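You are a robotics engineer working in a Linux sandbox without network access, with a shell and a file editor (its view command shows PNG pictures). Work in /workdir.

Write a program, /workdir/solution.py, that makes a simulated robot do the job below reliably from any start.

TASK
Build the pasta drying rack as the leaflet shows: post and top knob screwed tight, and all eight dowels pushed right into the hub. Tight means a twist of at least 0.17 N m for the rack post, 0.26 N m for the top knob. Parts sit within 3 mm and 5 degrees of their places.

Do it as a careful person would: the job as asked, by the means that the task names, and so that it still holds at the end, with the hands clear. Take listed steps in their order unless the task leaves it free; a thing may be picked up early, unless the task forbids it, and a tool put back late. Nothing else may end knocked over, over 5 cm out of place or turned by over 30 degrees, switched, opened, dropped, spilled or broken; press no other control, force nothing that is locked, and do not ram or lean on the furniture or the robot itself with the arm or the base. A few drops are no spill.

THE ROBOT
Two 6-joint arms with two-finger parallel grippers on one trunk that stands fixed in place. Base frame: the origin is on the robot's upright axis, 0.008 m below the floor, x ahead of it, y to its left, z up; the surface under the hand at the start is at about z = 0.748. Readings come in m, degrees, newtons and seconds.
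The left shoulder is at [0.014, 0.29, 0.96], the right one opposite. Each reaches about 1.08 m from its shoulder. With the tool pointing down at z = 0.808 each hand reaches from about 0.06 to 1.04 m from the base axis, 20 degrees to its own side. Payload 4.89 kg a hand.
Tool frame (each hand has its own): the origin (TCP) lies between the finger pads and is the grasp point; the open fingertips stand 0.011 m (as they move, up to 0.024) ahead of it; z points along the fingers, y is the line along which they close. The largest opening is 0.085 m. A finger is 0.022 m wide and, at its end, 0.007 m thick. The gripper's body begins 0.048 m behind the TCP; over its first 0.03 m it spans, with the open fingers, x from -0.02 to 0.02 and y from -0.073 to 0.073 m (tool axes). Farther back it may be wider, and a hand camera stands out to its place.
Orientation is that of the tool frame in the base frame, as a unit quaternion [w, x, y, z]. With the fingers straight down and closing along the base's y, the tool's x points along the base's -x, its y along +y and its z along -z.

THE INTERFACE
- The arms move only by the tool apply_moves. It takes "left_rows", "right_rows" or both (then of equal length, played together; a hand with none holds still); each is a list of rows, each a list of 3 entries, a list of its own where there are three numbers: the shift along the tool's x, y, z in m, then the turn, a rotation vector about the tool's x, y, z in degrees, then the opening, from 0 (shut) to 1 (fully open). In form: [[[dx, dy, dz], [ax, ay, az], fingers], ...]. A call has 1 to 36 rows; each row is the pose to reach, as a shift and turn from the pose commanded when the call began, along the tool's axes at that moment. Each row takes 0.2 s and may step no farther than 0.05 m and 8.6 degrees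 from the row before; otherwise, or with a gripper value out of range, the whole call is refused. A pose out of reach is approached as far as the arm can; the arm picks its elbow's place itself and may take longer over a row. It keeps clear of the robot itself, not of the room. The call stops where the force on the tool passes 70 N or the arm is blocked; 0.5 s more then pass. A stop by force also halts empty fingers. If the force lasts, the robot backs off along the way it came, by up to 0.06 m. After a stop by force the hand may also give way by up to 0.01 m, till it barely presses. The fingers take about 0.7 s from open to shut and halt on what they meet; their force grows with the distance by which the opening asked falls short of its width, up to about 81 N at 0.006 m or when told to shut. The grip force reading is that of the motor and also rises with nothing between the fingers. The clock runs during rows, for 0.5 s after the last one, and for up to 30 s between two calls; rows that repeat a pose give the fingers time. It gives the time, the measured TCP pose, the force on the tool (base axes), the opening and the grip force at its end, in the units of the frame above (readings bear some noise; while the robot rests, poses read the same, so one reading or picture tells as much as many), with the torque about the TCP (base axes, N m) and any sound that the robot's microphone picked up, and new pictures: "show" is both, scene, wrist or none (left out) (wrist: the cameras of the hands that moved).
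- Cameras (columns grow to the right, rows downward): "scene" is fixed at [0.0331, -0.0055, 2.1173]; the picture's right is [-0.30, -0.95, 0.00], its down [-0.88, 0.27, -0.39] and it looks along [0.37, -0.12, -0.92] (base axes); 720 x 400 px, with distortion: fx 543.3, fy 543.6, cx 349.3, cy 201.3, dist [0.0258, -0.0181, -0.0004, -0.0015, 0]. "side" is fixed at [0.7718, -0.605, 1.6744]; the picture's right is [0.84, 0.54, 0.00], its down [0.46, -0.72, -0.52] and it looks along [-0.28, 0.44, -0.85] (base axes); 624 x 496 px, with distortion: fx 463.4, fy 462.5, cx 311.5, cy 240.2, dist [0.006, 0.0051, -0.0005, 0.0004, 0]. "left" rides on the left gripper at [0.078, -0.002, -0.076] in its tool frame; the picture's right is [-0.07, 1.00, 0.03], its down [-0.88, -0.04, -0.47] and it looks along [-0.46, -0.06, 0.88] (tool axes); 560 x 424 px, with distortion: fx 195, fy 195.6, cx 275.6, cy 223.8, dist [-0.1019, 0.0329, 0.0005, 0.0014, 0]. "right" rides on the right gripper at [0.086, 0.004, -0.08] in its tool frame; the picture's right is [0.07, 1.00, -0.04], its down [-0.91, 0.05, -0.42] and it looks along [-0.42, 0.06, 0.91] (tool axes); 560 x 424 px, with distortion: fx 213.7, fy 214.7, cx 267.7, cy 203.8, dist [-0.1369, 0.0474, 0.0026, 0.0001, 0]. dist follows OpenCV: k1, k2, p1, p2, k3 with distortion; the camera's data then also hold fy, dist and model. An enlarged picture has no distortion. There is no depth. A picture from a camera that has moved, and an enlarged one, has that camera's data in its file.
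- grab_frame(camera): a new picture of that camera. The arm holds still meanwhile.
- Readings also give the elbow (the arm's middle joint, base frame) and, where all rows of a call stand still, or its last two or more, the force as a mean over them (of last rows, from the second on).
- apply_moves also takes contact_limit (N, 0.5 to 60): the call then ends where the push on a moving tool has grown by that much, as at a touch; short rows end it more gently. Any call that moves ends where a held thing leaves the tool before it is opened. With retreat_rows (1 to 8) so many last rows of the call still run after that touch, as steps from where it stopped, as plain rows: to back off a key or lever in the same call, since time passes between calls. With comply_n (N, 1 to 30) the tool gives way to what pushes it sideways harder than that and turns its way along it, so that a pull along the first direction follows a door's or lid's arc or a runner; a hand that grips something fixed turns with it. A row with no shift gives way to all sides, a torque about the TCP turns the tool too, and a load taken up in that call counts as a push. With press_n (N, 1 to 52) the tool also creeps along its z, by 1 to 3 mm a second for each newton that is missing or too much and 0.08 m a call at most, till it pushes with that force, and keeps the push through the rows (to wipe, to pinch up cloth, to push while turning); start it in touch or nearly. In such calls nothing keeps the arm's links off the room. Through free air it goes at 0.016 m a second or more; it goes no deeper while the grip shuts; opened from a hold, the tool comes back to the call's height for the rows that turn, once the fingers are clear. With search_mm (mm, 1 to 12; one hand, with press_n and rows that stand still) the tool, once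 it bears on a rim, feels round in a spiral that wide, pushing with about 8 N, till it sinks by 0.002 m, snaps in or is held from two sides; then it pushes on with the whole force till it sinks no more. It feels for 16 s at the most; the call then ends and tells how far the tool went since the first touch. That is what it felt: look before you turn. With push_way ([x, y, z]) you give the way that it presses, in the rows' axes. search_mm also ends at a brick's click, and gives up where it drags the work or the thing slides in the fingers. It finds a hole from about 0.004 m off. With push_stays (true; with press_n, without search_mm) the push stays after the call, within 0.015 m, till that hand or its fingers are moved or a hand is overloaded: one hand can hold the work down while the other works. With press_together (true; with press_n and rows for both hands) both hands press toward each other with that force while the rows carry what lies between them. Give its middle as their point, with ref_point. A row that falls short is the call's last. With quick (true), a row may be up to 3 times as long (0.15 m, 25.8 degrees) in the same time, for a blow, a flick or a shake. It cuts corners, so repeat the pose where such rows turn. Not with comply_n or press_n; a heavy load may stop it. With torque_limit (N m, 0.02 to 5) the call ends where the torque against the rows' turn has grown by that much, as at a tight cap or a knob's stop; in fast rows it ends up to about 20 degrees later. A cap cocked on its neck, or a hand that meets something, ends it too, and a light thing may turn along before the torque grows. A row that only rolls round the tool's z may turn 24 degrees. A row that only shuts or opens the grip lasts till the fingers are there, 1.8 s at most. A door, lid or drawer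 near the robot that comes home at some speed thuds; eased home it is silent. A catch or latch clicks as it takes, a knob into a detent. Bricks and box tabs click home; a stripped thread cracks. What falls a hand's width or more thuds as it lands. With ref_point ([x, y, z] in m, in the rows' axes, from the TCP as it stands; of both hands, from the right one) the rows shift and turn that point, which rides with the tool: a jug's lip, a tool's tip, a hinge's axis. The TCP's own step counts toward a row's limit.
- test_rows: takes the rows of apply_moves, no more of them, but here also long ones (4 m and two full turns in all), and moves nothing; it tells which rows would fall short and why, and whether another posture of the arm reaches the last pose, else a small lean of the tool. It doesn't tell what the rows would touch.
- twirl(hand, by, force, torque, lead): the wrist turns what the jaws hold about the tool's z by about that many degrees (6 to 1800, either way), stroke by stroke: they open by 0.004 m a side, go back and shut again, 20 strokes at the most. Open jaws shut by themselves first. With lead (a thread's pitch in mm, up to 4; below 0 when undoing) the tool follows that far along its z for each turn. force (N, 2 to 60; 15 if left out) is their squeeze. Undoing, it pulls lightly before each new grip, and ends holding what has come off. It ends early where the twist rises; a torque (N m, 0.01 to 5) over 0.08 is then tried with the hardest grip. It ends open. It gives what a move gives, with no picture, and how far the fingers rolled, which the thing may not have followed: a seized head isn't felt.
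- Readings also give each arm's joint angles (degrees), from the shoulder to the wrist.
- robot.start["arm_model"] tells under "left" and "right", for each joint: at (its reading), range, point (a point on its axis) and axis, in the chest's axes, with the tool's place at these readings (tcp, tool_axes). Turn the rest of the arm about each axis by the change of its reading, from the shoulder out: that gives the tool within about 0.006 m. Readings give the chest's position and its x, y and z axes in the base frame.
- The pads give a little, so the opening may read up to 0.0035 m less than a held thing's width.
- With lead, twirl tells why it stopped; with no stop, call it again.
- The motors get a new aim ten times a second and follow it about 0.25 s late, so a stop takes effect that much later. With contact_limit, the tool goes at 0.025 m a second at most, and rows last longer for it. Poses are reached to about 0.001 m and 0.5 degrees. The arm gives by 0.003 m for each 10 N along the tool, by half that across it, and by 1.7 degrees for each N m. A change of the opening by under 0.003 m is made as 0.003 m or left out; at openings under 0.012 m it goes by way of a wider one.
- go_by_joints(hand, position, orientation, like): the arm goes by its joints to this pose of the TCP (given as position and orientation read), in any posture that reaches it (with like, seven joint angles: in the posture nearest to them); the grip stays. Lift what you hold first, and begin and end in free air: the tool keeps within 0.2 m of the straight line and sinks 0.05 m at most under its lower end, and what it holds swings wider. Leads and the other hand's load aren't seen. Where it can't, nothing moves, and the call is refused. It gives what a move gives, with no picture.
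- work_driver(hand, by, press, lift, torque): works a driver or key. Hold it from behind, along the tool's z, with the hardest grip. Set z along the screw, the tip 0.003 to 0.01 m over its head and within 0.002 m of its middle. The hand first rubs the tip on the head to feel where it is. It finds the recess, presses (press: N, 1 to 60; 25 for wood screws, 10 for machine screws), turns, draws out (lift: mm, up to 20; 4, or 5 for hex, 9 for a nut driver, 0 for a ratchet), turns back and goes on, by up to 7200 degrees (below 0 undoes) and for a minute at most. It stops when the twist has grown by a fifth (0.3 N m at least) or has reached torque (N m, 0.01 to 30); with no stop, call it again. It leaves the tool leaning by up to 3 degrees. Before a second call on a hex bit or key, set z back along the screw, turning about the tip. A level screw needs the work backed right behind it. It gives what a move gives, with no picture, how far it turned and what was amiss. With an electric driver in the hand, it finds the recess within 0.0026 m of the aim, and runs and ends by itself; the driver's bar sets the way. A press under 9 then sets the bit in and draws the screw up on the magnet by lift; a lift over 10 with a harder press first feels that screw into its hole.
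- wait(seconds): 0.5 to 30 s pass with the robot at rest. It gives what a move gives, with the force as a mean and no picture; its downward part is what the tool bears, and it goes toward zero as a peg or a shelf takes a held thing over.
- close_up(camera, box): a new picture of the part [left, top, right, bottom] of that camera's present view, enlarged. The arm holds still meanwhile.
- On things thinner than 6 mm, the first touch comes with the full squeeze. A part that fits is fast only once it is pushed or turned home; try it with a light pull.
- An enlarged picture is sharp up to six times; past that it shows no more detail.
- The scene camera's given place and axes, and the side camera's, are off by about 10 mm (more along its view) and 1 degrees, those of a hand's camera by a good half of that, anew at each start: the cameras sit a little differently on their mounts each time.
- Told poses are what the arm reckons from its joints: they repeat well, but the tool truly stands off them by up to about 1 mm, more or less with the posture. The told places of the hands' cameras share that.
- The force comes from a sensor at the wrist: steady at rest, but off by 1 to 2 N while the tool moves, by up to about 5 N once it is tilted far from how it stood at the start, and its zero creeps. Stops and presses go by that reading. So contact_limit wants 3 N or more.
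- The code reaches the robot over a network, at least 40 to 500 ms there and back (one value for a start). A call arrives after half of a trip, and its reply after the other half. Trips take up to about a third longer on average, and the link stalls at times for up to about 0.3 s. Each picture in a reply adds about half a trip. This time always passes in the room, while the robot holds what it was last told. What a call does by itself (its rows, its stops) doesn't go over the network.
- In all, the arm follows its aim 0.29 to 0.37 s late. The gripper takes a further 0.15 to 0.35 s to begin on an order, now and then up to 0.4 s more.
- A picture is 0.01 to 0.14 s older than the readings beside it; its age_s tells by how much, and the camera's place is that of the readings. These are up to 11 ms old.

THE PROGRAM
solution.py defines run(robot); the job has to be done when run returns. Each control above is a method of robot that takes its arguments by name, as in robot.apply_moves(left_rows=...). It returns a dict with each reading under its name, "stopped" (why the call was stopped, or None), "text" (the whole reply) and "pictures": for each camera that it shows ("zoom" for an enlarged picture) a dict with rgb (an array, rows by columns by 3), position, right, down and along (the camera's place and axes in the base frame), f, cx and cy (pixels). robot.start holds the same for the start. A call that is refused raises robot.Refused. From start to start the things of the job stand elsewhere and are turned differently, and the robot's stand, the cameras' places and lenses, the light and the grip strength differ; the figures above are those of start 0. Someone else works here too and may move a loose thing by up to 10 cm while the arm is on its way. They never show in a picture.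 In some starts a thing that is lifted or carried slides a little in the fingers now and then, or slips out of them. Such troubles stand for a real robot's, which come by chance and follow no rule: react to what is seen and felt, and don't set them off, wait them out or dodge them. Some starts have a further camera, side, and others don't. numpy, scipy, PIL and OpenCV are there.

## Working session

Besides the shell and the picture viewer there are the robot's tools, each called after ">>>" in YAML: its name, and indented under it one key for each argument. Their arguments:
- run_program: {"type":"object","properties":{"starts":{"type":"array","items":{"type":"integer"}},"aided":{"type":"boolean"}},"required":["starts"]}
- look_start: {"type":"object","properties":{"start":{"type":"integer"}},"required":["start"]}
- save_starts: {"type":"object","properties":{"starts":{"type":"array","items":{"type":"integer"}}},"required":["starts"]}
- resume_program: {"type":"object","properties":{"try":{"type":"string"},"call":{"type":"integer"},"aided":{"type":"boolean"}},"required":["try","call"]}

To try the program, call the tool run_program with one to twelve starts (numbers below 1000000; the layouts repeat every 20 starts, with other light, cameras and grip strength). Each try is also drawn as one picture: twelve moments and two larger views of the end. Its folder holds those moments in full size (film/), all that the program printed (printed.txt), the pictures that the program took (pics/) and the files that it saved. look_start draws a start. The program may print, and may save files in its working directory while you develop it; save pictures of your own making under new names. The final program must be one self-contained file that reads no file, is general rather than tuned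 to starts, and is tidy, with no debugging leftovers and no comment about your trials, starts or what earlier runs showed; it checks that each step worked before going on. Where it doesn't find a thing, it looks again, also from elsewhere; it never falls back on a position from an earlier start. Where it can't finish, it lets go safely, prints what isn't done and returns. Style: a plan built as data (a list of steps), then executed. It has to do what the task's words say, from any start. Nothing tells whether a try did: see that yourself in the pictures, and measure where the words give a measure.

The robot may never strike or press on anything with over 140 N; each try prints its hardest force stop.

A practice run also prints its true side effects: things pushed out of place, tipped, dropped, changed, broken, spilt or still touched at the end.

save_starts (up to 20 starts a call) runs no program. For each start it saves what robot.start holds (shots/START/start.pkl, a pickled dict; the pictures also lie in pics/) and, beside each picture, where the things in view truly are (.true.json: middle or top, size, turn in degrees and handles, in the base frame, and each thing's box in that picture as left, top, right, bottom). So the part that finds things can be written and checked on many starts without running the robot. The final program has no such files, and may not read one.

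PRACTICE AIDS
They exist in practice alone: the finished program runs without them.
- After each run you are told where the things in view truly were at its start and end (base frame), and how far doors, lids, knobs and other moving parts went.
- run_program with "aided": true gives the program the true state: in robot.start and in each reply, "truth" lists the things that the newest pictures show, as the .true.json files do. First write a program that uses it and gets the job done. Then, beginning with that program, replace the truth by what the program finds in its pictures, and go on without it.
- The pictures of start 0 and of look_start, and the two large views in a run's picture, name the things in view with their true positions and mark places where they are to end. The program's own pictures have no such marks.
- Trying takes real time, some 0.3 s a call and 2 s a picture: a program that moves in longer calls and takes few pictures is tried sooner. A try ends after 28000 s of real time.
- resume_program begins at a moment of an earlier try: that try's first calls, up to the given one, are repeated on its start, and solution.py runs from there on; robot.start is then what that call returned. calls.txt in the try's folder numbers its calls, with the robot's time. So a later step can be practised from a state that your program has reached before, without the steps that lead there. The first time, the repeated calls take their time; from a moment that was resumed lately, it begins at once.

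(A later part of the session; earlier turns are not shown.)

```bash
cd /workdir && cat src/70_bench.py
```

```text
# ---------------------------------------------------------------- looking at the work and fetching parts

@dataclass(frozen=True, eq=False)
class Kind:
    """A kind of part.

    waist is its width where it is held, held_at how far along its axis that is, cradle the height at which a rod
    lies ready, and headroom how far a hand has to rise from the fitted part to be clear of the rack.
    """

    name: str
    shape: list
    pattern: Pattern
    length: float
    radius: float
    waist: float = 0.0
    held_at: float = 0.0
    tilts: tuple = ()
    cradle: float = 0.0
    headroom: float = 0.055


TOP_TILTS = (0, 10, 20, 28, 36)
FOOT_KIND = Kind("foot", FOOT, Pattern((0, 1, 0.3, 0), (1, 0, 0.7, 0.7), 0.085), FOOT_TOP, 0.085)
POST_KIND = Kind("post", POST, Pattern((0, 0.2, 1, 0.1), (1, 0, 0, 0.9), 0.015, POST_SHOULDER), POST_LENGTH, 0.015,
                 waist=0.03, held_at=0.09, tilts=(-35, -27), cradle=0.033, headroom=0.09)
HUB_KIND = Kind("hub", HUB, Pattern((0, 0, 0.7, 1), (1, 0.6, 0.2, 0), 0.038), HUB_HEIGHT, 0.039,
                waist=0.036, held_at=0.0335, tilts=TOP_TILTS)
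DOWEL_KIND = Kind("dowel", DOWEL, Pattern((0, 0.3, 1, 0), (1, 0.6, 0, 1), 0.006, DOWEL_LENGTH), DOWEL_LENGTH, 0.006,
                  waist=0.012, held_at=0.1, tilts=(25, 15, 33, 5), cradle=0.024)
KNOB_KIND = Kind("knob", KNOB, Pattern((0, 0.2, 1, 0.5), (1, 0.5, 0, 0.4), 0.018), KNOB_HEIGHT, 0.018,
                 waist=0.036, held_at=0.0235, tilts=TOP_TILTS)
PARTS = {POST_KIND: 1, HUB_KIND: 1, DOWEL_KIND: 8, KNOB_KIND: 1}


@dataclass
class Load:
    """A part in a hand: its pose in the tool's frame, where it was taken from, and whether it is in the rack yet."""

    kind: Kind
    in_hand: np.ndarray
    source: np.ndarray
    width: float
    scale: float
    engaged: bool = False

    @property
    def balls(self):
        length, radius = self.kind.length * self.scale, self.kind.radius * self.scale
        inset = min(radius, length / 2)
        return balls_along(*apply(self.in_hand, [UP * inset, UP * (length - inset)]), radius, 1 + int(length / 0.03))


def pinch(point, depth, yaw, tilt, width):
    """The tool pose that has point between its pads and its fingertips' lowest corner depth below it."""
    inset = (depth - 0.011 * abs(np.sin(np.radians(tilt)))) / np.cos(np.radians(tilt))
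    axes = leaning(yaw, tilt)
    return pose(point - axes[:, 2] * (fingertip_reach(width) - inset), axes)


class Bench:
    """Knows where the things on the table are, and picks parts up."""

    def __init__(self, robot):
        self.rig = Rig(robot)
        self.hands, self.pilot = self.rig.hands, Pilot(self.rig)
        self.scale, self.base = 1.0, None
        self.wanted = dict(PARTS)
        self.spots, self.duds = {}, []
        self.overviews = 0

    @property
    def table(self):
        return TABLE_GUESS if self.base is None else self.base[2]

    def scaled(self, frame, extra=0.0):
        return frame @ np.diag([self.scale + extra] * 3 + [1])

    def along(self, part, distance):
        """The point on a part's axis at a nominal distance from its lower end."""
        return apply(part, UP * distance * self.scale)

    def extent(self, kind, part):
        return apply(self.scaled(part), np.vstack([solid.corners for solid in kind.shape]))

    def rack_hiders(self):
        """Blocks round whatever stands on the foot."""
        return [(BLOCK, block(ball[:3] - UP * ball[3], ball[:3] + UP * ball[3], ball[3], ball[3]))
                for ball in self.pilot.rack]

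    def refine(self, views, kind, guess, spread, reach, about=None, hiders=()):
        """The part's pose that best fits the views, and how well. spread is given in the axes of about."""
        about = pose(self.along(guess, kind.length / 2), guess[:3, :3]) if about is None else about
        local = inverse(about) @ guess
        sights = [Sight(view, kind.shape, lambda values: self.scaled(about @ nudge(values) @ local),
                        gripper_hiders(view.tool, view.opening) + list(hiders)) for view in views]
        try:
            values, support = fit(sights, spread, reach)
        except Setback:
            return guess, 0.0
        return about @ nudge(values) @ local, support

    def best_fit(self, views, kind, guesses, spread, reach, enough=0.9, **options):
        """Refines guess after guess until one fits well enough. A rod is then also tried slid along its length."""
        def search(best, guesses, reach, enough):
            for guess in guesses:
                if best[1] > enough:
                    break
                result = self.refine(views, kind, guess, spread, reach, **options)
                best = result if result[1] > best[1] + 0.02 else best
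            return best

        best = search((guesses[0], 0.0), guesses, reach, enough)
        if kind.cradle and best[1] > 0.35:
            slid = [best[0] @ pose(UP * 0.005 * steps * way) for steps in range(1, 6) for way in (1, -1)]
            best = search(best, slid, 0.003, 0.96)
        return best

    def sight_load(self, hand, witnesses=(), hiders=()):
        """Measures how the carried part sits in the fingers, in the hand's own view and in those of witnesses."""
        load, kind, tool = hand.load, hand.load.kind, hand.now
        points = np.vstack([self.extent(kind, tool @ load.in_hand), place(tool)])
        views = [hand.close_up(points[points[:, 2] < place(tool)[2] + 0.02]), *witnesses]
        about = tool @ pose([0, 0, 0.012])
        hiders = [*hiders, *gripper_hiders(tool, hand.width) * bool(witnesses)]
        spread = [0.006, 0.0005, 0.006, 0.3, 6, 0.3] if kind.cradle else [0.004, 0.0005, 0.004, 0.7, 3, 0.7]
        guesses = [turned(tool @ load.in_hand, tool[:3, 1] * pitch, place(about)) for pitch in (0, -6, 6, -13, 13, -21, 21)]
        if kind is HUB_KIND:
            guesses = [guess @ nudge([0, 0, 0, 0, 0, spin]) for guess in guesses for spin in (0, -15, 15)]
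            guesses = [self.best_fit(views, kind, guesses, [0.004] * 3 + [3, 3, 10], 0.012, 0.8)[0]]
        part, support = self.best_fit(views, kind, guesses, spread, 0.012, 0.75, about=about, hiders=hiders)
        if support < 0.5:
            raise Setback(f"the {kind.name} cannot be made out in the fingers")
        load.in_hand = inverse(tool) @ part
        return part

    def rest(self, *hands):
        for hand in hands:
            self.pilot.travel(hand, hand.rest)

    # -- the whole table

    def overview(self):
        """Pictures of the table from above, from other places each time. Both hands end at rest."""
        views = [] if self.overviews else [View(hand.camera.wide, hand.camera, hand.width) for hand in self.hands]
        for hand in sorted(self.hands, key=lambda hand: -hand.flank * place(hand.now)[1]):
            hand.opening = FULL_OPENING
            self.rest(hand)
            views.append(hand.picture())
        x, y, yaw = ((0.62, 0.2, -25), (0.5, 0.1, 0), (0.66, 0.36, -70), (0.62, 0.12, 50))[self.overviews % 4]
        self.overviews += 1
        for hand in self.hands:
            self.pilot.travel(hand, pose([x, y * hand.flank, 1.19], leaning(yaw * hand.flank)))
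            views.append(hand.picture())
            self.rest(hand)
        return views

    def find_foot(self, views):
        """Finds the foot roughly. A place that was measured closely is kept unless the foot has left it."""
        top = TopView(views, [0.7, 0, self.table + FOOT_TOP], (0.45, 0.7), 0.004)
        scales = (0.94, 1.0, 1.07) if self.base is None else (self.scale,)
        found = [spot for scale in scales for spot in top.find(FOOT_KIND.pattern, scale, 0.25)]
        if not found:
            raise Setback("the foot is not in view")
        base = max(found, key=lambda spot: spot[0])[1] - UP * FOOT_TOP
        if self.base is None or norm(base - self.base) > 0.012:
            self.base = base

    def find_parts(self, views):
        """Notes where the loose parts seem to be, and returns balls that cover them."""
        top = TopView(views, [0.68, 0, self.table + 0.024], (0.5, 0.9), 0.002, self.rack_hiders())
        taken = np.empty((0, 4))
        for kind, count in self.wanted.items():
            found = [(score - 0.25 * sum(kind is other and norm(point - at) < 0.02 for other, at in self.duds), point, yaw)
                     for score, point, yaw in (top.find(kind.pattern, self.scale, 0.25) if count else [])
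                     if self.pilot.room.beyond_edges(point).max() < 0
                     and (norm(level(taken[:, :3] - point)) > taken[:, 3]).all()]
            self.spots[kind] = [spot[1:] for spot in sorted(found, key=lambda spot: -spot[0])[:count]]
            for point, yaw in self.spots[kind]:
                half = heading(yaw) * self.scale * (kind.length - kind.pattern.length / 2) * bool(kind.cradle)
                taken = np.vstack([taken, balls_along(point - half, point + half, kind.radius + 0.004, 25)])
        return taken

    def map_room(self, views):
        """Finds the loose parts, and maps everything else on the table as an obstacle."""
        foot = np.array([[*self.base, 0.11 * self.scale]])
        self.pilot.room = Room(views, self.table)
        self.pilot.room.map_obstacles(np.vstack([foot, self.find_parts(views) + [0, 0, 0, 0.03]]))
        self.pilot.floor = self.table + 0.025

    def calibrate(self, hand):
        """Finds the hand camera's true seat, the foot's place and the parts' scale from five views of the foot."""
        target = self.base + UP * FOOT_TOP
        self.rest(self.rig.other(hand))

        def aimed(distance, roll, least):
            options = [(tilt, pose(target, leaning(hand.outward(target) + aside, tilt) @ rotation(UP * (roll + aside)))
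                        @ pose(-UP * distance), abs(aside) + 2 * tilt)
                       for tilt in range(least, 60, 5) for aside in (0, -25, 25)]
            return min(options, key=lambda option: self.pilot.strain(hand, [option[1]]) + 0.005 * option[2])[:2]

        steepest = max(aimed(0.12, roll, 5)[0] for roll in (-80, 80))
        close, wide = [], []
        for distance, roll, least in ((0.3, -80, 5), (0.12, -80, 5), (0.12, -50, min(steepest + 27, 50)),
                                      (0.12, 80, 5), (0.3, 80, 5)):
            self.pilot.travel(hand, aimed(distance, roll, least)[1])
            close.append(hand.close_up([target + 0.105 * heading(yaw) for yaw in range(0, 360, 30)]))
            if distance > 0.2:
                wide.append(hand.picture())

        def match(scale):
            def seen_from(view):
                return lambda values: (view.eye @ inverse(view.eye @ nudge(values))
                                       @ pose(self.base + values[6:9], np.eye(3) * (scale + values[9])))

            sights = [Sight(view, FOOT, seen_from(view), gripper_hiders(view.tool, view.opening)) for view in close]
            return *fit(sights, [0.006] * 3 + [0.7] * 3 + [0.02] * 3 + [0.05], 0.035), scale

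        values, support, scale = max(map(match, (0.95, 1.0, 1.05)), key=lambda result: result[1])
        if support < 0.7:
            raise Setback("the views of the foot do not agree")
        hand.camera.correction, hand.camera.calibrated = nudge(values), True
        self.base, self.scale = self.base + values[6:9], scale + values[9]
        return wide

    # -- one loose part

    def lying_poses(self, kind, eye, point, yaw):
        """The poses that a part may have, if it shows at point from eye."""
        if not kind.cradle:
            turns = (0, 15, 30) if kind is HUB_KIND else (0,)
            return [pose(level(point) + UP * self.table, rotation(UP * turn)) for turn in turns]
        poses = []
        for height, turn in itertools.product((kind.cradle, kind.radius), (0, 180) if kind is POST_KIND else (0,)):
            middle = eye + (point - eye) * (eye[2] - self.table - height * self.scale) / (eye[2] - point[2])
            way = heading(yaw + turn)
            poses.append(pose(middle - way * kind.pattern.length * self.scale / 2, axes_along(way, UP)))
        return poses

    @staticmethod
    def lying_spread(kind):
        return [0.005, 0.005, 0.005, 4, 2, 0.01] if kind.cradle else [0.005, 0.005, 0.0007, 0.2, 0.2, 10]

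    def hover_pose(self, hands, point):
        """The hand that best looks straight down on a point, and its pose."""
        options = []
        for hand, aside, tilt, height in itertools.product(hands, (0, -35, 35, -70, 70), (0, 15, 30), (0.24, 0.32, 0.42)):
            axes = leaning(hand.outward(point) + aside, tilt)
            tool = pose(point + axes @ (unit(np.array([0.25, 0, -1])) * height - place(hand.camera.seat)), axes)
            effort = 0.001 * abs(aside) + 0.01 * tilt + 2 * height + 0.3 * norm(point - hand.arm.base)
            options.append((self.pilot.strain(hand, [tool]) + effort, hand, tool))
        return cheapest(options)[1:]

    def locate(self, kind, hands, point):
        """Looks closely for a part at or near a point. Returns its pose, a close view and the ground around it."""
        for _ in range(2):
            hand, tool = self.hover_pose(hands, point)
            self.rest(*(other for other in hands if other is not hand))
            hand.opening = FULL_OPENING
            self.pilot.travel(hand, tool)
            view = hand.picture()
            middle = level(point) + UP * (self.table + 0.024)
            top = TopView([view], middle, 0.17 + kind.length / 2, 0.002, self.rack_hiders())
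            found = sorted(top.find(kind.pattern, self.scale, 0.3), key=lambda spot: 2 * norm(spot[1] - middle) - spot[0])
            for _, spot, yaw in found[:3]:
                guesses = self.lying_poses(kind, place(view.eye), spot, yaw)
                close = hand.close_up(np.vstack([self.extent(kind, guess) for guess in guesses]))
                part, support = self.best_fit([close], kind, guesses, self.lying_spread(kind), 0.007, 1)
                if support > 0.65:
                    return part, close, top
            if not found or norm(found[0][1] - middle) < 0.02:
                break
            point = found[0][1]
        self.duds.append((kind, point))
        raise Setback(f"the {kind.name} is not where it was seen")

    def hold_on(self, kind, part, yaw, tilt):
        """The tool pose that holds a part. For a rod, yaw is not used: the fingers lean toward its leading end."""
        point, depth = self.along(part, kind.held_at), 0.014
        if kind.cradle:
            yaw, depth = bearing(-axis_of(part) * np.sign(tilt)), 0.006 + kind.radius * 0.85
        elif kind is HUB_KIND:
            point = point + UP * 0.009 * np.sin(np.radians(tilt))
            depth = point[2] - self.along(part, 0.024)[2] - 0.0022
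        return pinch(point, min(depth, point[2] - self.table - 0.0015), yaw, tilt, kind.waist * self.scale)

    def approaches(self, kind, hand, part, tilt):
        """The ways to take a part that leave it at the same tilt in the fingers, as (effort, part, tool)."""
        if not kind.cradle:
            return [(0.0005 * abs(aside), part, self.hold_on(kind, part, hand.outward(place(part)) + aside, tilt))
                    for aside in range(-135, 136, 15)]
        ends = [part, part @ nudge([0, 0, kind.length * self.scale, 180, 0, 0])] if kind is DOWEL_KIND else [part]
        leans = (0, -12, 12) if self.along(part, kind.held_at)[2] > self.table + 0.018 else (0,)
        return [(0.02 * abs(lean), end, turned(shifted(self.hold_on(kind, end, 0, tilt), UP * 0.00012 * abs(lean)),
                                               axis_of(end) * lean, place(end))) for end in ends for lean in leans]

    def best_grasp(self, kind, hands, part, onward, top=None):
        """The best way to take a part, as (cost, hand, part, tool). onward rates what comes after."""
        options = []
        for hand, tilt in itertools.product(hands, kind.tilts):
            ways = self.approaches(kind, hand, part, tilt)
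            later = onward(hand, inverse(ways[0][2]) @ ways[0][1]) + 0.006 * abs(tilt - kind.tilts[0])
            for effort, end, tool in ways:
                cost = later + effort + 0.1 * norm(place(tool) - 0.2 * axis_of(tool) - hand.arm.base)
                cost += self.pilot.strain(hand, [tool, shifted(tool, UP * 0.07)]) if cost < np.inf else 0
                if top and not kind.cradle:
                    low = apply(tool, [[x, y, 0.015] for x in (-0.01, 0.01) for y in (-0.04, -0.03, 0.03, 0.04)]
                                + [[0.1, y, z] for y in (-0.02, 0.02) for z in (-0.07, -0.1) if tilt > 25])
                    cost += 1 - top.share((1, 0, 0, 0), low)
                options.append((cost, hand, end, tool))
        return cheapest(options)

    def fetch(self, kind, hands, onward, spot=0):
        """Picks up a part with one of the hands, and returns that hand."""
        if not self.spots[kind]:
            raise Setback(f"no loose {kind.name} is in view")
        part, close, top = self.locate(kind, hands, self.spots[kind][spot][0])
        cost, hand, seen, tool = self.best_grasp(kind, hands, part, onward, top)
        if cost > TOO_AWKWARD:
            raise Setback(f"there is no clear way to take the {kind.name}")
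        self.rest(*(other for other in hands if other is not hand))
        self.pilot.travel(hand, shifted(tool, UP * 0.06))
        views = [hand.close_up(self.extent(kind, seen))] + [close] * (close.camera is hand.camera)
        part, support = self.best_fit(views, kind, [seen], self.lying_spread(kind), 0.005)
        if support < 0.45:
            raise Setback(f"the {kind.name} has moved")
        tool, waist = part @ inverse(seen) @ tool, kind.waist * self.scale
        hand.opening = waist + 0.018
        hand.move(shifted(tool, UP * 0.035), 0.012)
        if hand.feel(tool, 0.004, 8):
            if place(hand.now)[2] > place(tool)[2] + 0.004:
                raise Setback(f"the fingers met something beside the {kind.name}")
            hand.move(shifted(hand.now, UP * 0.0015))
        hand.grip(0)
        if abs(hand.width - waist) > 0.004:
            raise Setback(f"the fingers did not close on the {kind.name}")
        in_hand = inverse(hand.now) @ part
        held = self.along(in_hand, kind.held_at)
        in_hand = turned(in_hand, swing(axis_of(in_hand), axis_of(in_hand) * [1, 0, 1]), held)
        hand.load = Load(kind, shifted(in_hand, [0, -held[1], 0]), part, hand.width, self.scale)
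        middle = self.along(part, kind.length / 2)
        del self.spots[kind][np.argmin([norm(point - middle) for point, _ in self.spots[kind]])]
        hand.move(shifted(hand.aim, UP * 0.07), 0.015)
        return hand

    def put_down(self, hand, at):
        """Sets the carried part down on the table or its cradle."""
        tool = at @ inverse(hand.load.in_hand)
        self.pilot.travel(hand, shifted(tool, UP * 0.06))
        hand.feel(shifted(tool, -UP * 0.02), 0.003)
        self.let_go(hand)

    def let_go(self, hand, rise=0.06):
        """Opens the fingers and draws the hand up and away."""
        hand.load = None
        hand.grip(min(hand.width + 0.02, FULL_OPENING))
        self.draw_back(hand, rise)

    def draw_back(self, hand, rise):
        hand.play(line(hand.aim, self.raised(hand, rise), 0.02))

    @staticmethod
    def raised(hand, rise):
        """A pose above the hand's present one, drawn toward the shoulder if it would be out of reach."""
        inward = unit(level(hand.arm.base - place(hand.aim)))
        goals = [shifted(hand.aim, UP * rise + inward * back) for back in (0, 0.01, 0.02, 0.04)]
        return next((goal for goal in goals if hand.arm.solve(goal) is not None), goals[-1])
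```

```bash
cd /workdir && cat src/75_rack.py src/80_dowels.py
```

```text
# ---------------------------------------------------------------- the growing rack

@dataclass
class Stance:
    """A hand on something that turns about the rack's axis. It may swing tool from low to high degrees."""

    hand: Hand
    tilt: float
    tool: np.ndarray
    about: np.ndarray
    low: float
    high: float
    angle: float = 0.0

    def at(self, angle):
        return turned(self.tool, UP * angle, self.about)

    def recentre(self, point):
        self.tool, self.about = shifted(self.tool, point - self.about), point

    def swing_to(self, angle, rate=22, lead=0.0, **options):
        """Swings by rate degrees a row, sinking by lead each clockwise turn. Tells whether it was stopped."""
        rate = min(rate, 22 if abs(axis_of(self.tool)[2]) > 0.9999999 else 8)
        angles = np.linspace(self.angle, angle, 2 + int(abs(angle - self.angle) / rate))[1:]
        stopped = self.hand.play([shifted(self.at(a), UP * lead * (a - self.angle) / 360) for a in angles], **options)
        if stopped:
            reached = bearing(self.hand.now[:3, 1]) - bearing(self.tool[:3, 1])
            angle = (self.angle + angle) / 2 + wrap(reached - (self.angle + angle) / 2)
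        self.recentre(self.about + UP * lead * (angle - self.angle) / 360)
        self.angle = angle
        return bool(stopped)

    def regrip(self, width, angle):
        """Lets go, swings to angle and grips again. Returns the wrench on the free hand there."""
        hand = self.hand
        if hand.opening < width + 0.01:
            hand.grip(width + 0.014)
        if norm(rotation_vector(inverse(hand.aim) @ self.at(self.angle))) > 1e-6:
            hand.glide(self.at(self.angle))
        self.swing_to(angle)
        zero = (hand.wrench() + hand.weigh()) / 2
        hand.grip(0)
        if abs(hand.width - width) > 0.004:
            raise Setback("the part to be turned is not between the fingers")
        return zero

    def twist(self, zero):
        """The torque with which the work resists a clockwise turn."""
        force, torque = self.hand.wrench() - zero
        return (torque + np.cross(place(self.hand.now) - self.about, force))[2]


class Rack(Bench):
    """Keeps track of what stands on the foot, and sets and screws parts on top of it."""

    def __init__(self, robot):
        super().__init__(robot)
        self.hub_yaw, self.filled = 0.0, set()
        self.turned_by = {POST_KIND: 0.0, KNOB_KIND: 0.0}

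    def on_axis(self, height):
        return self.base + UP * height * self.scale

    def seat_of(self, kind):
        """Where a part sits in the finished rack."""
        height = {FOOT_KIND: 0, POST_KIND: FOOT_TOP, HUB_KIND: FOOT_TOP + POST_SHOULDER,
                  KNOB_KIND: FOOT_TOP + POST_SHOULDER + HUB_HEIGHT}[kind]
        return pose(self.on_axis(height), rotation(UP * self.hub_yaw * (kind is HUB_KIND)))

    def dowel_seat(self, hub, hole, out=0.0):
        """The pose of a dowel in one of the hub's holes, drawn back by out."""
        way = heading(45 * hole)
        bottom = (way * (HUB_FACE - HOLE_DEPTH) + UP * HOLE_HEIGHT) * self.scale
        return hub @ pose(bottom + way * out, axes_along(way, UP))

    def note_fitted(self, kind):
        self.wanted[kind] -= 1
        self.outline_rack()

    def outline_rack(self):
        balls = [np.empty((0, 4))]
        hub = self.along(self.seat_of(HUB_KIND), HOLE_HEIGHT)
        if not self.wanted[POST_KIND]:
            top = self.along(self.seat_of(KNOB_KIND), 0 if self.wanted[KNOB_KIND] else 0.025)
            balls.append(balls_along(self.on_axis(0.04), top, 0.018, 12))
        if not self.wanted[HUB_KIND]:
            balls.append([[*hub, 0.038 * self.scale]])
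        for hole in self.filled:
            way = heading(self.hub_yaw + 45 * hole) * self.scale
            balls.append(balls_along(hub + way * 0.05, hub + way * 0.17, 0.013, 7))
        self.pilot.rack = np.vstack(balls)

    def sight_rack(self, hand, kind, hiders=(), rise=0.0):
        """Measures a fitted part with this hand's camera, and takes the rack's axis from it."""
        guess = shifted(self.seat_of(kind), UP * rise)
        points = self.extent(kind, guess)
        view = hand.close_up(points[points[:, 2] > points[:, 2].max() - 0.07])
        hiders = [*hiders, *((DOWEL, self.scaled(self.dowel_seat(self.seat_of(HUB_KIND), hole))) for hole in self.filled)]
        lean, spins = (1.0, (0, -15, 15)) if kind is HUB_KIND else (0.05, (0,))
        guesses = [guess @ nudge([0, 0, 0, 0, 0, spin]) for spin in spins]
        part, support = self.best_fit([view], kind, guesses, [0.005, 0.005, 0.002, lean, lean, 8], 0.012, 0.7,
                                      about=pose(self.along(guess, kind.length - 0.02)), hiders=hiders)
        if support < 0.55:
            raise Setback(f"the {kind.name} is not seen where the rack should stand")
        self.base = level(self.along(part, kind.length - 0.02)) + UP * self.table
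        if kind is HUB_KIND:
            self.hub_yaw = bearing(part[:3, 0])
        self.outline_rack()
        return part

    def waiting_place(self, point):
        """A free place for the knob, which lies at point, that can be reached under the finished rack, and the hand for it."""
        hub, reach = self.along(self.seat_of(HUB_KIND), HOLE_HEIGHT), 0.17 * self.scale
        self.pilot.rack = np.array([[*(hub + heading(yaw) * reach), 0.015] for yaw in range(0, 360, 15)])
        others = [at for kind in (POST_KIND, HUB_KIND, DOWEL_KIND) for at, _ in self.spots[kind]] + [self.base]

        def strain(hand, at):
            tool = self.hold_on(KNOB_KIND, pose(at), hand.outward(at), 10)
            return self.pilot.strain(hand, [tool, shifted(tool, UP * 0.15)])

        options = []
        for at, hand in itertools.product([point, *self.pilot.room.free_places], self.hands):
            if norm(at - point) < 0.45 and hand.flank * (point - self.base)[1] > -0.05:
                cost = 2 * ramp(norm(at - self.base) - reach, 0.08, 0.02) + 0.3 * norm(at - hand.arm.base)
                if at is not point:
                    cost += 0.7 + 0.5 * norm(at - point) + ramp(norm(level(others - at)).min(), 0.19, 0.1)
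                options.append((cost + strain(hand, at), at, hand))
        self.outline_rack()
        return cheapest(options)[1:]

    # -- setting a part on top

    @staticmethod
    def upright_over(in_hand, point, yaw):
        """The tool pose, coming from yaw, that holds a part upright with its lower end at point."""
        spine = axis_of(in_hand)
        carried = pose(place(in_hand), axes_along(spine, np.cross([0, 1, 0], spine)))
        return pose(point, rotation(UP * yaw)) @ inverse(carried)

    def placing(self, kind, hand, in_hand):
        """The best way to bring a carried part over the rack, as (cost, yaw, tool pose to look from)."""
        tip = self.on_axis(FOOT_STUD if kind is POST_KIND else FOOT_TOP + POST_LENGTH)
        options = []
        for turn in range(-90, 91, 15):
            yaw = hand.outward(tip) + turn
            over = self.upright_over(in_hand, tip + UP * 0.025, yaw)
            seated = self.upright_over(in_hand, place(self.seat_of(kind)), yaw)
            for away in (180,) if kind is POST_KIND else (-90, 90):
                look = shifted(over, heading(yaw + away) * 0.075)
                cost = self.pilot.strain(hand, [look, over, seated, shifted(seated, UP * 0.05)])
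                options.append((cost + 0.002 * abs(turn - 30 * (kind is KNOB_KIND)), yaw, look))
        return cheapest(options)

    def bring(self, kind):
        """Fetches a part for the top of the rack with the hand, and in the grip, that suit it best."""
        def onward(hand, in_hand):
            cost = self.placing(kind, hand, in_hand)[0]
            if kind is KNOB_KIND and cost < np.inf:
                tool = self.upright_over(in_hand, self.on_axis(FOOT_TOP + POST_LENGTH), hand.outward(self.base))
                cost += 60 / (10 + np.ptp(self.pilot.sweep(hand, [tool], self.base)))
            return cost

        return self.fetch(kind, self.hands, onward)

    def lower_on(self, hand, under, tip, sinks):
        """Lines the carried part up with the part under it, and lowers it until it rests sinks below that part's tip."""
        kind, sinks = hand.load.kind, sinks * self.scale
        for attempt in range(3):
            cost, yaw, look = self.placing(kind, hand, hand.load.in_hand)
            if cost > TOO_AWKWARD:
                raise Setback(f"the {kind.name} cannot be brought over the rack as it is held")
            if attempt:
                hand.move(look)
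            else:
                self.pilot.travel(hand, look)
            carried = self.sight_load(hand)
            top = self.along(self.sight_rack(hand, under, [(kind.shape, self.scaled(carried))]), tip)
            touching = self.upright_over(hand.load.in_hand, top, yaw)
            seated = place(touching)[2] - sinks
            hand.move(shifted(touching, UP * 0.02))
            hand.settle(shifted(touching, UP * 0.005))
            touched = hand.feel(shifted(touching, -UP * (sinks + 0.012)))
            if touched and place(hand.now)[2] > seated + 0.003:
                hand.play([hand.aim] * 2, press_n=9, search_mm=4, push_way=(-hand.aim[2, :3]).tolist())
                hand.aim = hand.now
            if touched and -0.005 < place(hand.now)[2] - seated < 0.003:
                return
            hand.move(shifted(hand.aim, UP * (place(touching)[2] + 0.025 - place(hand.aim)[2])), 0.005)
        raise Setback(f"the {kind.name} does not go onto the {under.name}")

    # -- turning things about the rack's axis

    def take_stance(self, stance, kind, rise=0.0):
        """Comes down with open fingers round a fitted part, after a look at it."""
        hand, expected = stance.hand, self.along(self.seat_of(kind), kind.length - 0.02) + UP * rise
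        hand.opening = FULL_OPENING
        self.pilot.travel(hand, shifted(stance.tool, UP * kind.headroom))
        part = self.sight_rack(hand, kind, rise=rise)
        stance.recentre(stance.about + self.along(part, kind.length - 0.02) - expected)
        hand.opening = kind.waist * self.scale + 0.016
        hand.settle(stance.tool, 0.012)

    def turning_stance(self, kind, holding):
        """The stance that turns a part in the fewest strokes. holding(yaw, tilt) gives the tool pose on the part."""
        options = []
        for hand, tilt in itertools.product(self.hands, TOP_TILTS):
            tool = holding(hand.outward(self.base), tilt)
            if self.pilot.strain(hand, [tool, shifted(tool, UP * kind.headroom)]) < np.inf:
                about = level(self.base) + UP * place(tool)[2]
                stance = Stance(hand, tilt, tool, about, *self.pilot.sweep(hand, [tool], about))
                stroke = min(stance.high - stance.low, 300) * (2 if tilt == 0 else 1)
                if stroke >= 40:
                    options.append((3 * tilt + 100 * norm(place(hand.now) - about) - stroke, stance))
        if not options:
            raise Setback(f"neither hand can turn the {kind.name}")
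        return cheapest(options)[1]

    def screw_down(self, stance, thread):
        """Turns clockwise until the thread resists: in whole strokes at first, in short steps near its end."""
        kind, width = thread.kind, thread.kind.waist * self.scale
        zero, give_up = None, max(self.turned_by[kind], thread.free_turn) + 1300
        while self.turned_by[kind] < give_up:
            if zero is None or stance.angle <= stance.low:
                zero = stance.regrip(width, stance.high)
            turn = min(max(thread.free_turn - self.turned_by[kind], 20), stance.angle - stance.low)
            if stance.swing_to(stance.angle - turn, lead=THREAD_PITCH * self.scale):
                raise Setback(f"the hand was stopped while turning the {kind.name}")
            self.turned_by[kind] += turn
            if stance.twist(zero) > SNUG:
                stance.hand.weigh()
                if stance.twist(zero) > 0.7 * SNUG:
                    return
        raise Setback(f"the {kind.name}'s thread does not come to an end")

    def tighten(self, stance, thread, press):
        """Twists in small steps, pressing down so that the foot stays put. Returns the torque that was held."""
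        hand, width = stance.hand, thread.kind.waist * self.scale
        zero = stance.regrip(width, np.clip(20, stance.low + 40, stance.high))
        torques = [0.0, 0.0]
        for _ in range(8):
            stance.angle -= np.clip((thread.aimed * 1.1 - torques[-1]) * thread.windup, 1, 5)
            hand.follow([shifted(stance.at(stance.angle), -UP * press * ARM_GIVE)] * 3)
            torques.append(stance.twist(zero))
            if np.mean(torques[-2:]) > thread.aimed:
                break
        hand.glide(stance.at(stance.angle), 0.003)
        hand.grip(width + 0.014)
        return np.convolve(torques, [0.5, 0.5]).max()

    def screw_tight(self, thread, holding):
        """Screws a part that stands on its thread down and tight. holding(part, yaw, tilt) gives the tool pose."""
        kind = thread.kind
        proud = max(thread.free_turn + 200 - self.turned_by[kind], 0) / 360 * THREAD_PITCH * self.scale
        stance = self.turning_stance(kind, functools.partial(holding, shifted(self.seat_of(kind), UP * proud)))
        self.rest(self.rig.other(stance.hand))
        self.take_stance(stance, kind, proud)
        for press, margin in ((14, 1.6), (28, 1.5), (4, 1.35), (14, 1.15)):
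            self.screw_down(stance, thread)
            if self.tighten(stance, thread, press) > margin * thread.needed:
                self.let_go(stance.hand, kind.headroom)
                return
        raise Setback(f"the {kind.name} does not come tight")


# ---------------------------------------------------------------- the dowels

@dataclass
class Team:
    """One hand holds the hub while the other pushes dowels along way.

    offset leads from a place as the holder's camera sees it to the same place as the pusher's does.
    """

    holder: Stance
    pusher: Hand
    way: np.ndarray
    offset: np.ndarray = None


@dataclass
class Push:
    """What was felt in a push: how far it went, the force at which the dowel slid, and whether it hit bottom."""

    gone: float = 0.0
    sliding: float = 0.0
    home: bool = False


class Doweller(Rack):
    """Pushes dowels into the hub with both hands."""

    def __init__(self, robot):
        super().__init__(robot)
        self.team = None
        self.started = None
        self.friction = 0.0

    def choose_dowel(self):
        """The pusher and the spot to take the next dowel from. Those that the rack will overhang come first."""
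        options = []
        for (number, (point, yaw)), hand in itertools.product(enumerate(self.spots[DOWEL_KIND]), self.hands):
            part = self.lying_poses(DOWEL_KIND, point + UP, point, yaw)[0]
            cost = 0.1 * self.best_grasp(DOWEL_KIND, [hand], part, lambda *_: 0)[0] + 10 * norm(point - self.base)
            cost += 8 * ramp(hand.flank * (self.base[1] - point[1]), 0, 0.15)
            options.append((cost + 3 * bool(self.team and self.team.pusher is not hand), hand, number))
        if not options or cheapest(options)[0] == np.inf:
            raise Setback("no loose dowel is in view and in reach")
        return cheapest(options)[1:]

    def facing_seat(self, way, out):
        """The pose of a dowel that is pushed into the hub along way, drawn back by out."""
        return self.dowel_seat(pose(place(self.seat_of(HUB_KIND)), rotation(UP * bearing(-way))), 0, out)

    def plan_team(self, pusher):
        """Finds a way to push such that the other hand can hold the collar with its fingers in line with it."""
        holder, hub = self.rig.other(pusher), self.seat_of(HUB_KIND)
        options = []
        for turn, side, tilt in itertools.product(range(-70, 71, 10), (-90, 90), TOP_TILTS):
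            yaw = pusher.outward(self.base) + turn
            hold = self.hold_on(HUB_KIND, hub, yaw + side, tilt)
            cost = self.pilot.strain(holder, [hold, shifted(hold, UP * HUB_KIND.headroom)])
            if cost < np.inf:
                near, far = (self.hold_on(DOWEL_KIND, self.facing_seat(heading(yaw), out), 0, DOWEL_KIND.tilts[0])
                             for out in (0, 0.05))
                cost += self.pilot.strain(pusher, [near, far, shifted(far, UP * 0.05)], holder.arm.solve(hold))
                cost += 0.008 * tilt + 0.001 * abs(turn) + 0.002 * abs(wrap(yaw + side - holder.outward(self.base)))
                options.append((cost, yaw, hold, tilt))
        teams = []
        for cost, yaw, hold, tilt in sorted(options, key=lambda option: option[0])[:12]:
            stance = Stance(holder, tilt, hold, place(hub), *self.pilot.sweep(holder, [hold], self.base))
            if cost < TOO_AWKWARD and stance.high - stance.low >= 30:
                teams.append((cost + 30 / min(stance.high - stance.low, 120), Team(stance, pusher, heading(yaw))))
        if not teams:
            raise Setback("the hands cannot both reach the hub")
        return cheapest(teams)[1]

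    def form_team(self, pusher):
        """Puts the other hand on the hub's collar, and lets both cameras agree on where the hub is."""
        if self.team and self.team.pusher is pusher:
            return
        self.release_hub()
        team = self.plan_team(pusher)
        holder = team.holder.hand
        self.rest(pusher)
        self.take_stance(team.holder, HUB_KIND)
        holder.grip(0)
        if abs(holder.width - HUB_KIND.waist * self.scale) > 0.004:
            raise Setback("the fingers did not close on the hub")
        pusher.opening = FULL_OPENING
        tool = self.hold_on(DOWEL_KIND, self.facing_seat(team.way, 0.035), 0, DOWEL_KIND.tilts[0])
        self.pilot.travel(pusher, shifted(tool, UP * 0.045))
        seen = self.sight_rack(pusher, HUB_KIND, gripper_hiders(holder.now, holder.width))
        team.offset = self.along(seen, HOLE_HEIGHT) - self.along(self.sight_rack(holder, HUB_KIND), HOLE_HEIGHT)
        if norm(team.offset) > 0.005:
            raise Setback("the two cameras disagree about the hub")
        self.team = team

    def release_hub(self):
        if self.team:
            team, self.team = self.team, None
            self.let_go(team.holder.hand, HUB_KIND.headroom)

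    def present(self, holes):
        """Turns the hub until the nearest of these holes faces the pusher. Returns that hole."""
        stance = self.team.holder

        def missing(hole):
            return wrap(bearing(-self.team.way) - self.hub_yaw - 45 * hole)

        def within_sweep(angle):
            return np.clip(angle, stance.low, stance.high)

        def carry_to(angle):
            before = stance.angle
            stopped = abs(angle - before) > 0.3 and stance.swing_to(angle, 8, torque_limit=0.6)
            self.hub_yaw += stance.angle - before
            if stopped:
                raise Setback("the hub does not turn freely")

        self.rest(self.team.pusher)
        hole = min(holes, key=lambda hole: abs(missing(hole)))
        for _ in range(10):
            if abs(stance.angle + missing(hole)) > 5:
                carry_to(within_sweep(stance.angle + missing(hole) + within_sweep(-missing(hole))))
                stance.regrip(HUB_KIND.waist * self.scale, within_sweep(-missing(hole)))
                continue
            carry_to(stance.angle + missing(hole))
            self.sight_rack(stance.hand, HUB_KIND)
            if abs(missing(hole)) < 2:
                return hole
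        raise Setback("the hub does not follow the fingers")

    @staticmethod
    def carrying_to(seat, in_hand):
        """The tool pose that holds a dowel at seat."""
        return seat @ inverse(pose(place(in_hand), axes_along(axis_of(in_hand), -UP)))

    def pushing_strain(self, hand, in_hand):
        tools = [self.carrying_to(self.facing_seat(self.team.way, out), in_hand) for out in (0, 0.06)]
        return self.pilot.strain(hand, tools + [shifted(tools[1], UP * 0.04)], self.team.holder.hand.angles)

    def line_up(self, hub, hole):
        """Brings the carried dowel in line with a hole, a little way off, as both hands' cameras see it."""
        hand, holder, offset = self.team.pusher, self.team.holder.hand, self.team.offset
        ready = self.dowel_seat(hub, hole, HOLE_DEPTH * self.scale + 0.02)
        for _ in range(4):
            if self.pushing_strain(hand, hand.load.in_hand) > TOO_AWKWARD:
                break
            hand.move(self.carrying_to(ready, hand.load.in_hand), 0.015)
            witness = holder.close_up([self.along(ready, -0.015) - offset, self.along(ready, 0.07) - offset])
            witness.told = shifted(witness.told, offset)
            error = inverse(ready) @ self.sight_load(hand, [witness], [(HUB, self.scaled(hub))])
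            if norm(place(error)) < 0.003 and norm(axis_of(error)[:2]) < 0.03:
                return
        raise Setback("the dowel cannot be lined up with its hole")

    def push(self, way, travel, entry=0.0, sliding=0.0):
        """Pushes along way until the dowel stalls after about travel, while the holder keeps the hub where it is.

        It gives up if the dowel sticks before it has gone as far as entry.
        """
        hands = hand, holder = self.team.pusher, self.team.holder.hand
        zero = hand.weigh()[0]
        hub = self.along(self.seat_of(HUB_KIND), HOLE_HEIGHT)
        aims, starts = (hand.aim, holder.aim), (hand.now, holder.now)
        bending = np.cross(hub - place(hand.now), way) * WRIST_GIVE
        push, brace, shift = Push(sliding=sliding), holder.aim, np.zeros(3)
        drift = force = stiff = 0.0
        while not push.home and force < (16 if push.gone < entry else MOST_PUSH) and push.gone < travel + 0.004:
            closing = 0.005 if 8 < force < 24 and push.gone > entry else 0.003 if force < 50 else 0.002
            shift = shift + way * (closing * (1 - 0.45 * stiff) - drift)
            brace = shifted(starts[1] @ inverse(holder.now) @ brace, -way * 0.45 * stiff * closing)
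            goal = shifted(turned(aims[0], bending * force, place(aims[0])), shift)
            if self.rig.play({hand: [goal] * 3, holder: [brace] * 3}):
                break
            felt = hand.wrench()[0] - zero
            advance, drift = ((apply(one.now @ inverse(start), hub) - hub) @ way for one, start in zip(hands, starts))
            before, push.gone, force = push.gone, advance - drift, -felt @ way
            stiff = np.clip(1 - (push.gone - before) / closing, 0, 1) * (force > 3)
            if stiff < 0.6 and push.gone < travel - 0.001:
                push.sliding = max(push.sliding, force)
            push.home = push.gone > travel - 0.002 and stiff > 0.7 and force > min(push.sliding + 9, MOST_PUSH - 2)
            across = felt + way * force
            shift = shift + unit(across) * np.clip(norm(across) - 1, 0, 4) * 0.7 * ARM_GIVE
        eased = shifted(aims[0], shift + way * (push.gone - shift @ way)), aims[1]
        self.rig.play({one: line(one.aim, goal, fewest=4) for one, goal in zip(hands, eased)})
        return push

    def insert_dowel(self):
        """Fetches a dowel and pushes it into the next hole, as far as the grip on it allows."""
        hand, spot = self.choose_dowel()
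        self.form_team(hand)
        free = [hole for hole in range(8) if hole not in self.filled]
        crosswise = [hole for hole in free if all((hole - other) % 2 == 0 for other in self.filled)]
        hole = self.present(crosswise or free)
        load = self.fetch(DOWEL_KIND, [hand], self.pushing_strain, spot).load
        depth = HOLE_DEPTH * self.scale
        outside = self.dowel_seat(self.seat_of(HUB_KIND), hole, depth + 0.04)
        self.pilot.travel(hand, shifted(self.carrying_to(outside, load.in_hand), UP * 0.04))
        for up, aside in ((0, 0), (0.001, 0), (-0.001, 0), (0, 0.001), (0, -0.001)):
            hub = shifted(self.sight_rack(self.team.holder.hand, HUB_KIND), self.team.offset)
            self.line_up(hub, hole)
            seat = self.dowel_seat(hub, hole)
            hand.settle(self.carrying_to(seat @ pose([up, aside, depth + 0.004]), load.in_hand), 0.008)
            travel = place(inverse(seat) @ hand.now @ load.in_hand)[2]
            self.started, load.engaged = hole, True
            push = self.push(-axis_of(seat), travel, travel - depth + 0.0045)
            self.sight_load(hand, hiders=[(HUB, self.scaled(hub))])
            proud = place(inverse(seat) @ hand.now @ load.in_hand)[2]
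            if proud < depth - 0.0045:
                self.friction = push.sliding if proud < 0.003 else 0.0
                self.filled.add(hole)
                if push.home and proud < 0.002:
                    self.finish_dowel()
                self.let_go(hand, 0.05)
                return
            hand.glide(shifted(hand.aim, axis_of(seat) * 0.015), 0.004)
            self.started, load.engaged = None, False
        raise Setback("the dowel does not find its hole")

    def press_dowel(self):
        """Pushes the dowel that was started, on its outer end, with shut fingers."""
        hole = self.started
        self.filled.add(hole)
        self.outline_rack()
        self.form_team(self.team.pusher if self.team else self.hands[0])
        hand, holder = self.team.pusher, self.team.holder.hand
        if heading(self.hub_yaw + 45 * hole) @ self.team.way > -0.997:
            self.present([hole])
        hub = self.sight_rack(holder, HUB_KIND)
        guess = self.dowel_seat(hub, hole, 0.006)
        view = holder.close_up(self.extent(DOWEL_KIND, guess))
        dowel, support = self.best_fit([view], DOWEL_KIND, [guess], [0.001, 0.001, 0.004, 2, 2, 0.01], 0.008,
                                       about=guess, hiders=[(HUB, self.scaled(hub))] + gripper_hiders(hand.now, hand.width))
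        if support < 0.5:
            self.started = None
            self.filled.remove(hole)
            raise Setback("the dowel did not stay in its hole")
        way, gap = -axis_of(dowel), HOLE_DEPTH * self.scale + 0.002
        end = place(self.dowel_seat(hub, hole)) - way * (DOWEL_LENGTH * self.scale + gap) + self.team.offset
        options = []
        for tilt, below in ((0, 0.008), (12, 0.002), (25, 0.002)):
            tool = pose(end - UP * below, leaning(bearing(way), tilt)) @ pose([0.011, 0, -fingertip_reach(0)])
            options.append((self.pilot.strain(hand, [tool, shifted(tool, UP * 0.05)], holder.angles) + 0.03 * tilt, tool))
        tool = cheapest(options)[1]
        hand.opening = 0
        self.pilot.travel(hand, shifted(tool, UP * 0.05))
        hand.settle(tool, 0.01)
        push = self.push(way, gap + (place(tool) - place(hand.now)) @ way, sliding=self.friction)
        hand.move(shifted(hand.aim, -way * 0.015))
        self.draw_back(hand, 0.05)
        if not push.home:
            raise Setback("the dowel does not go home")
        self.finish_dowel()

    def finish_dowel(self):
        self.started = None
        self.note_fitted(DOWEL_KIND)
```

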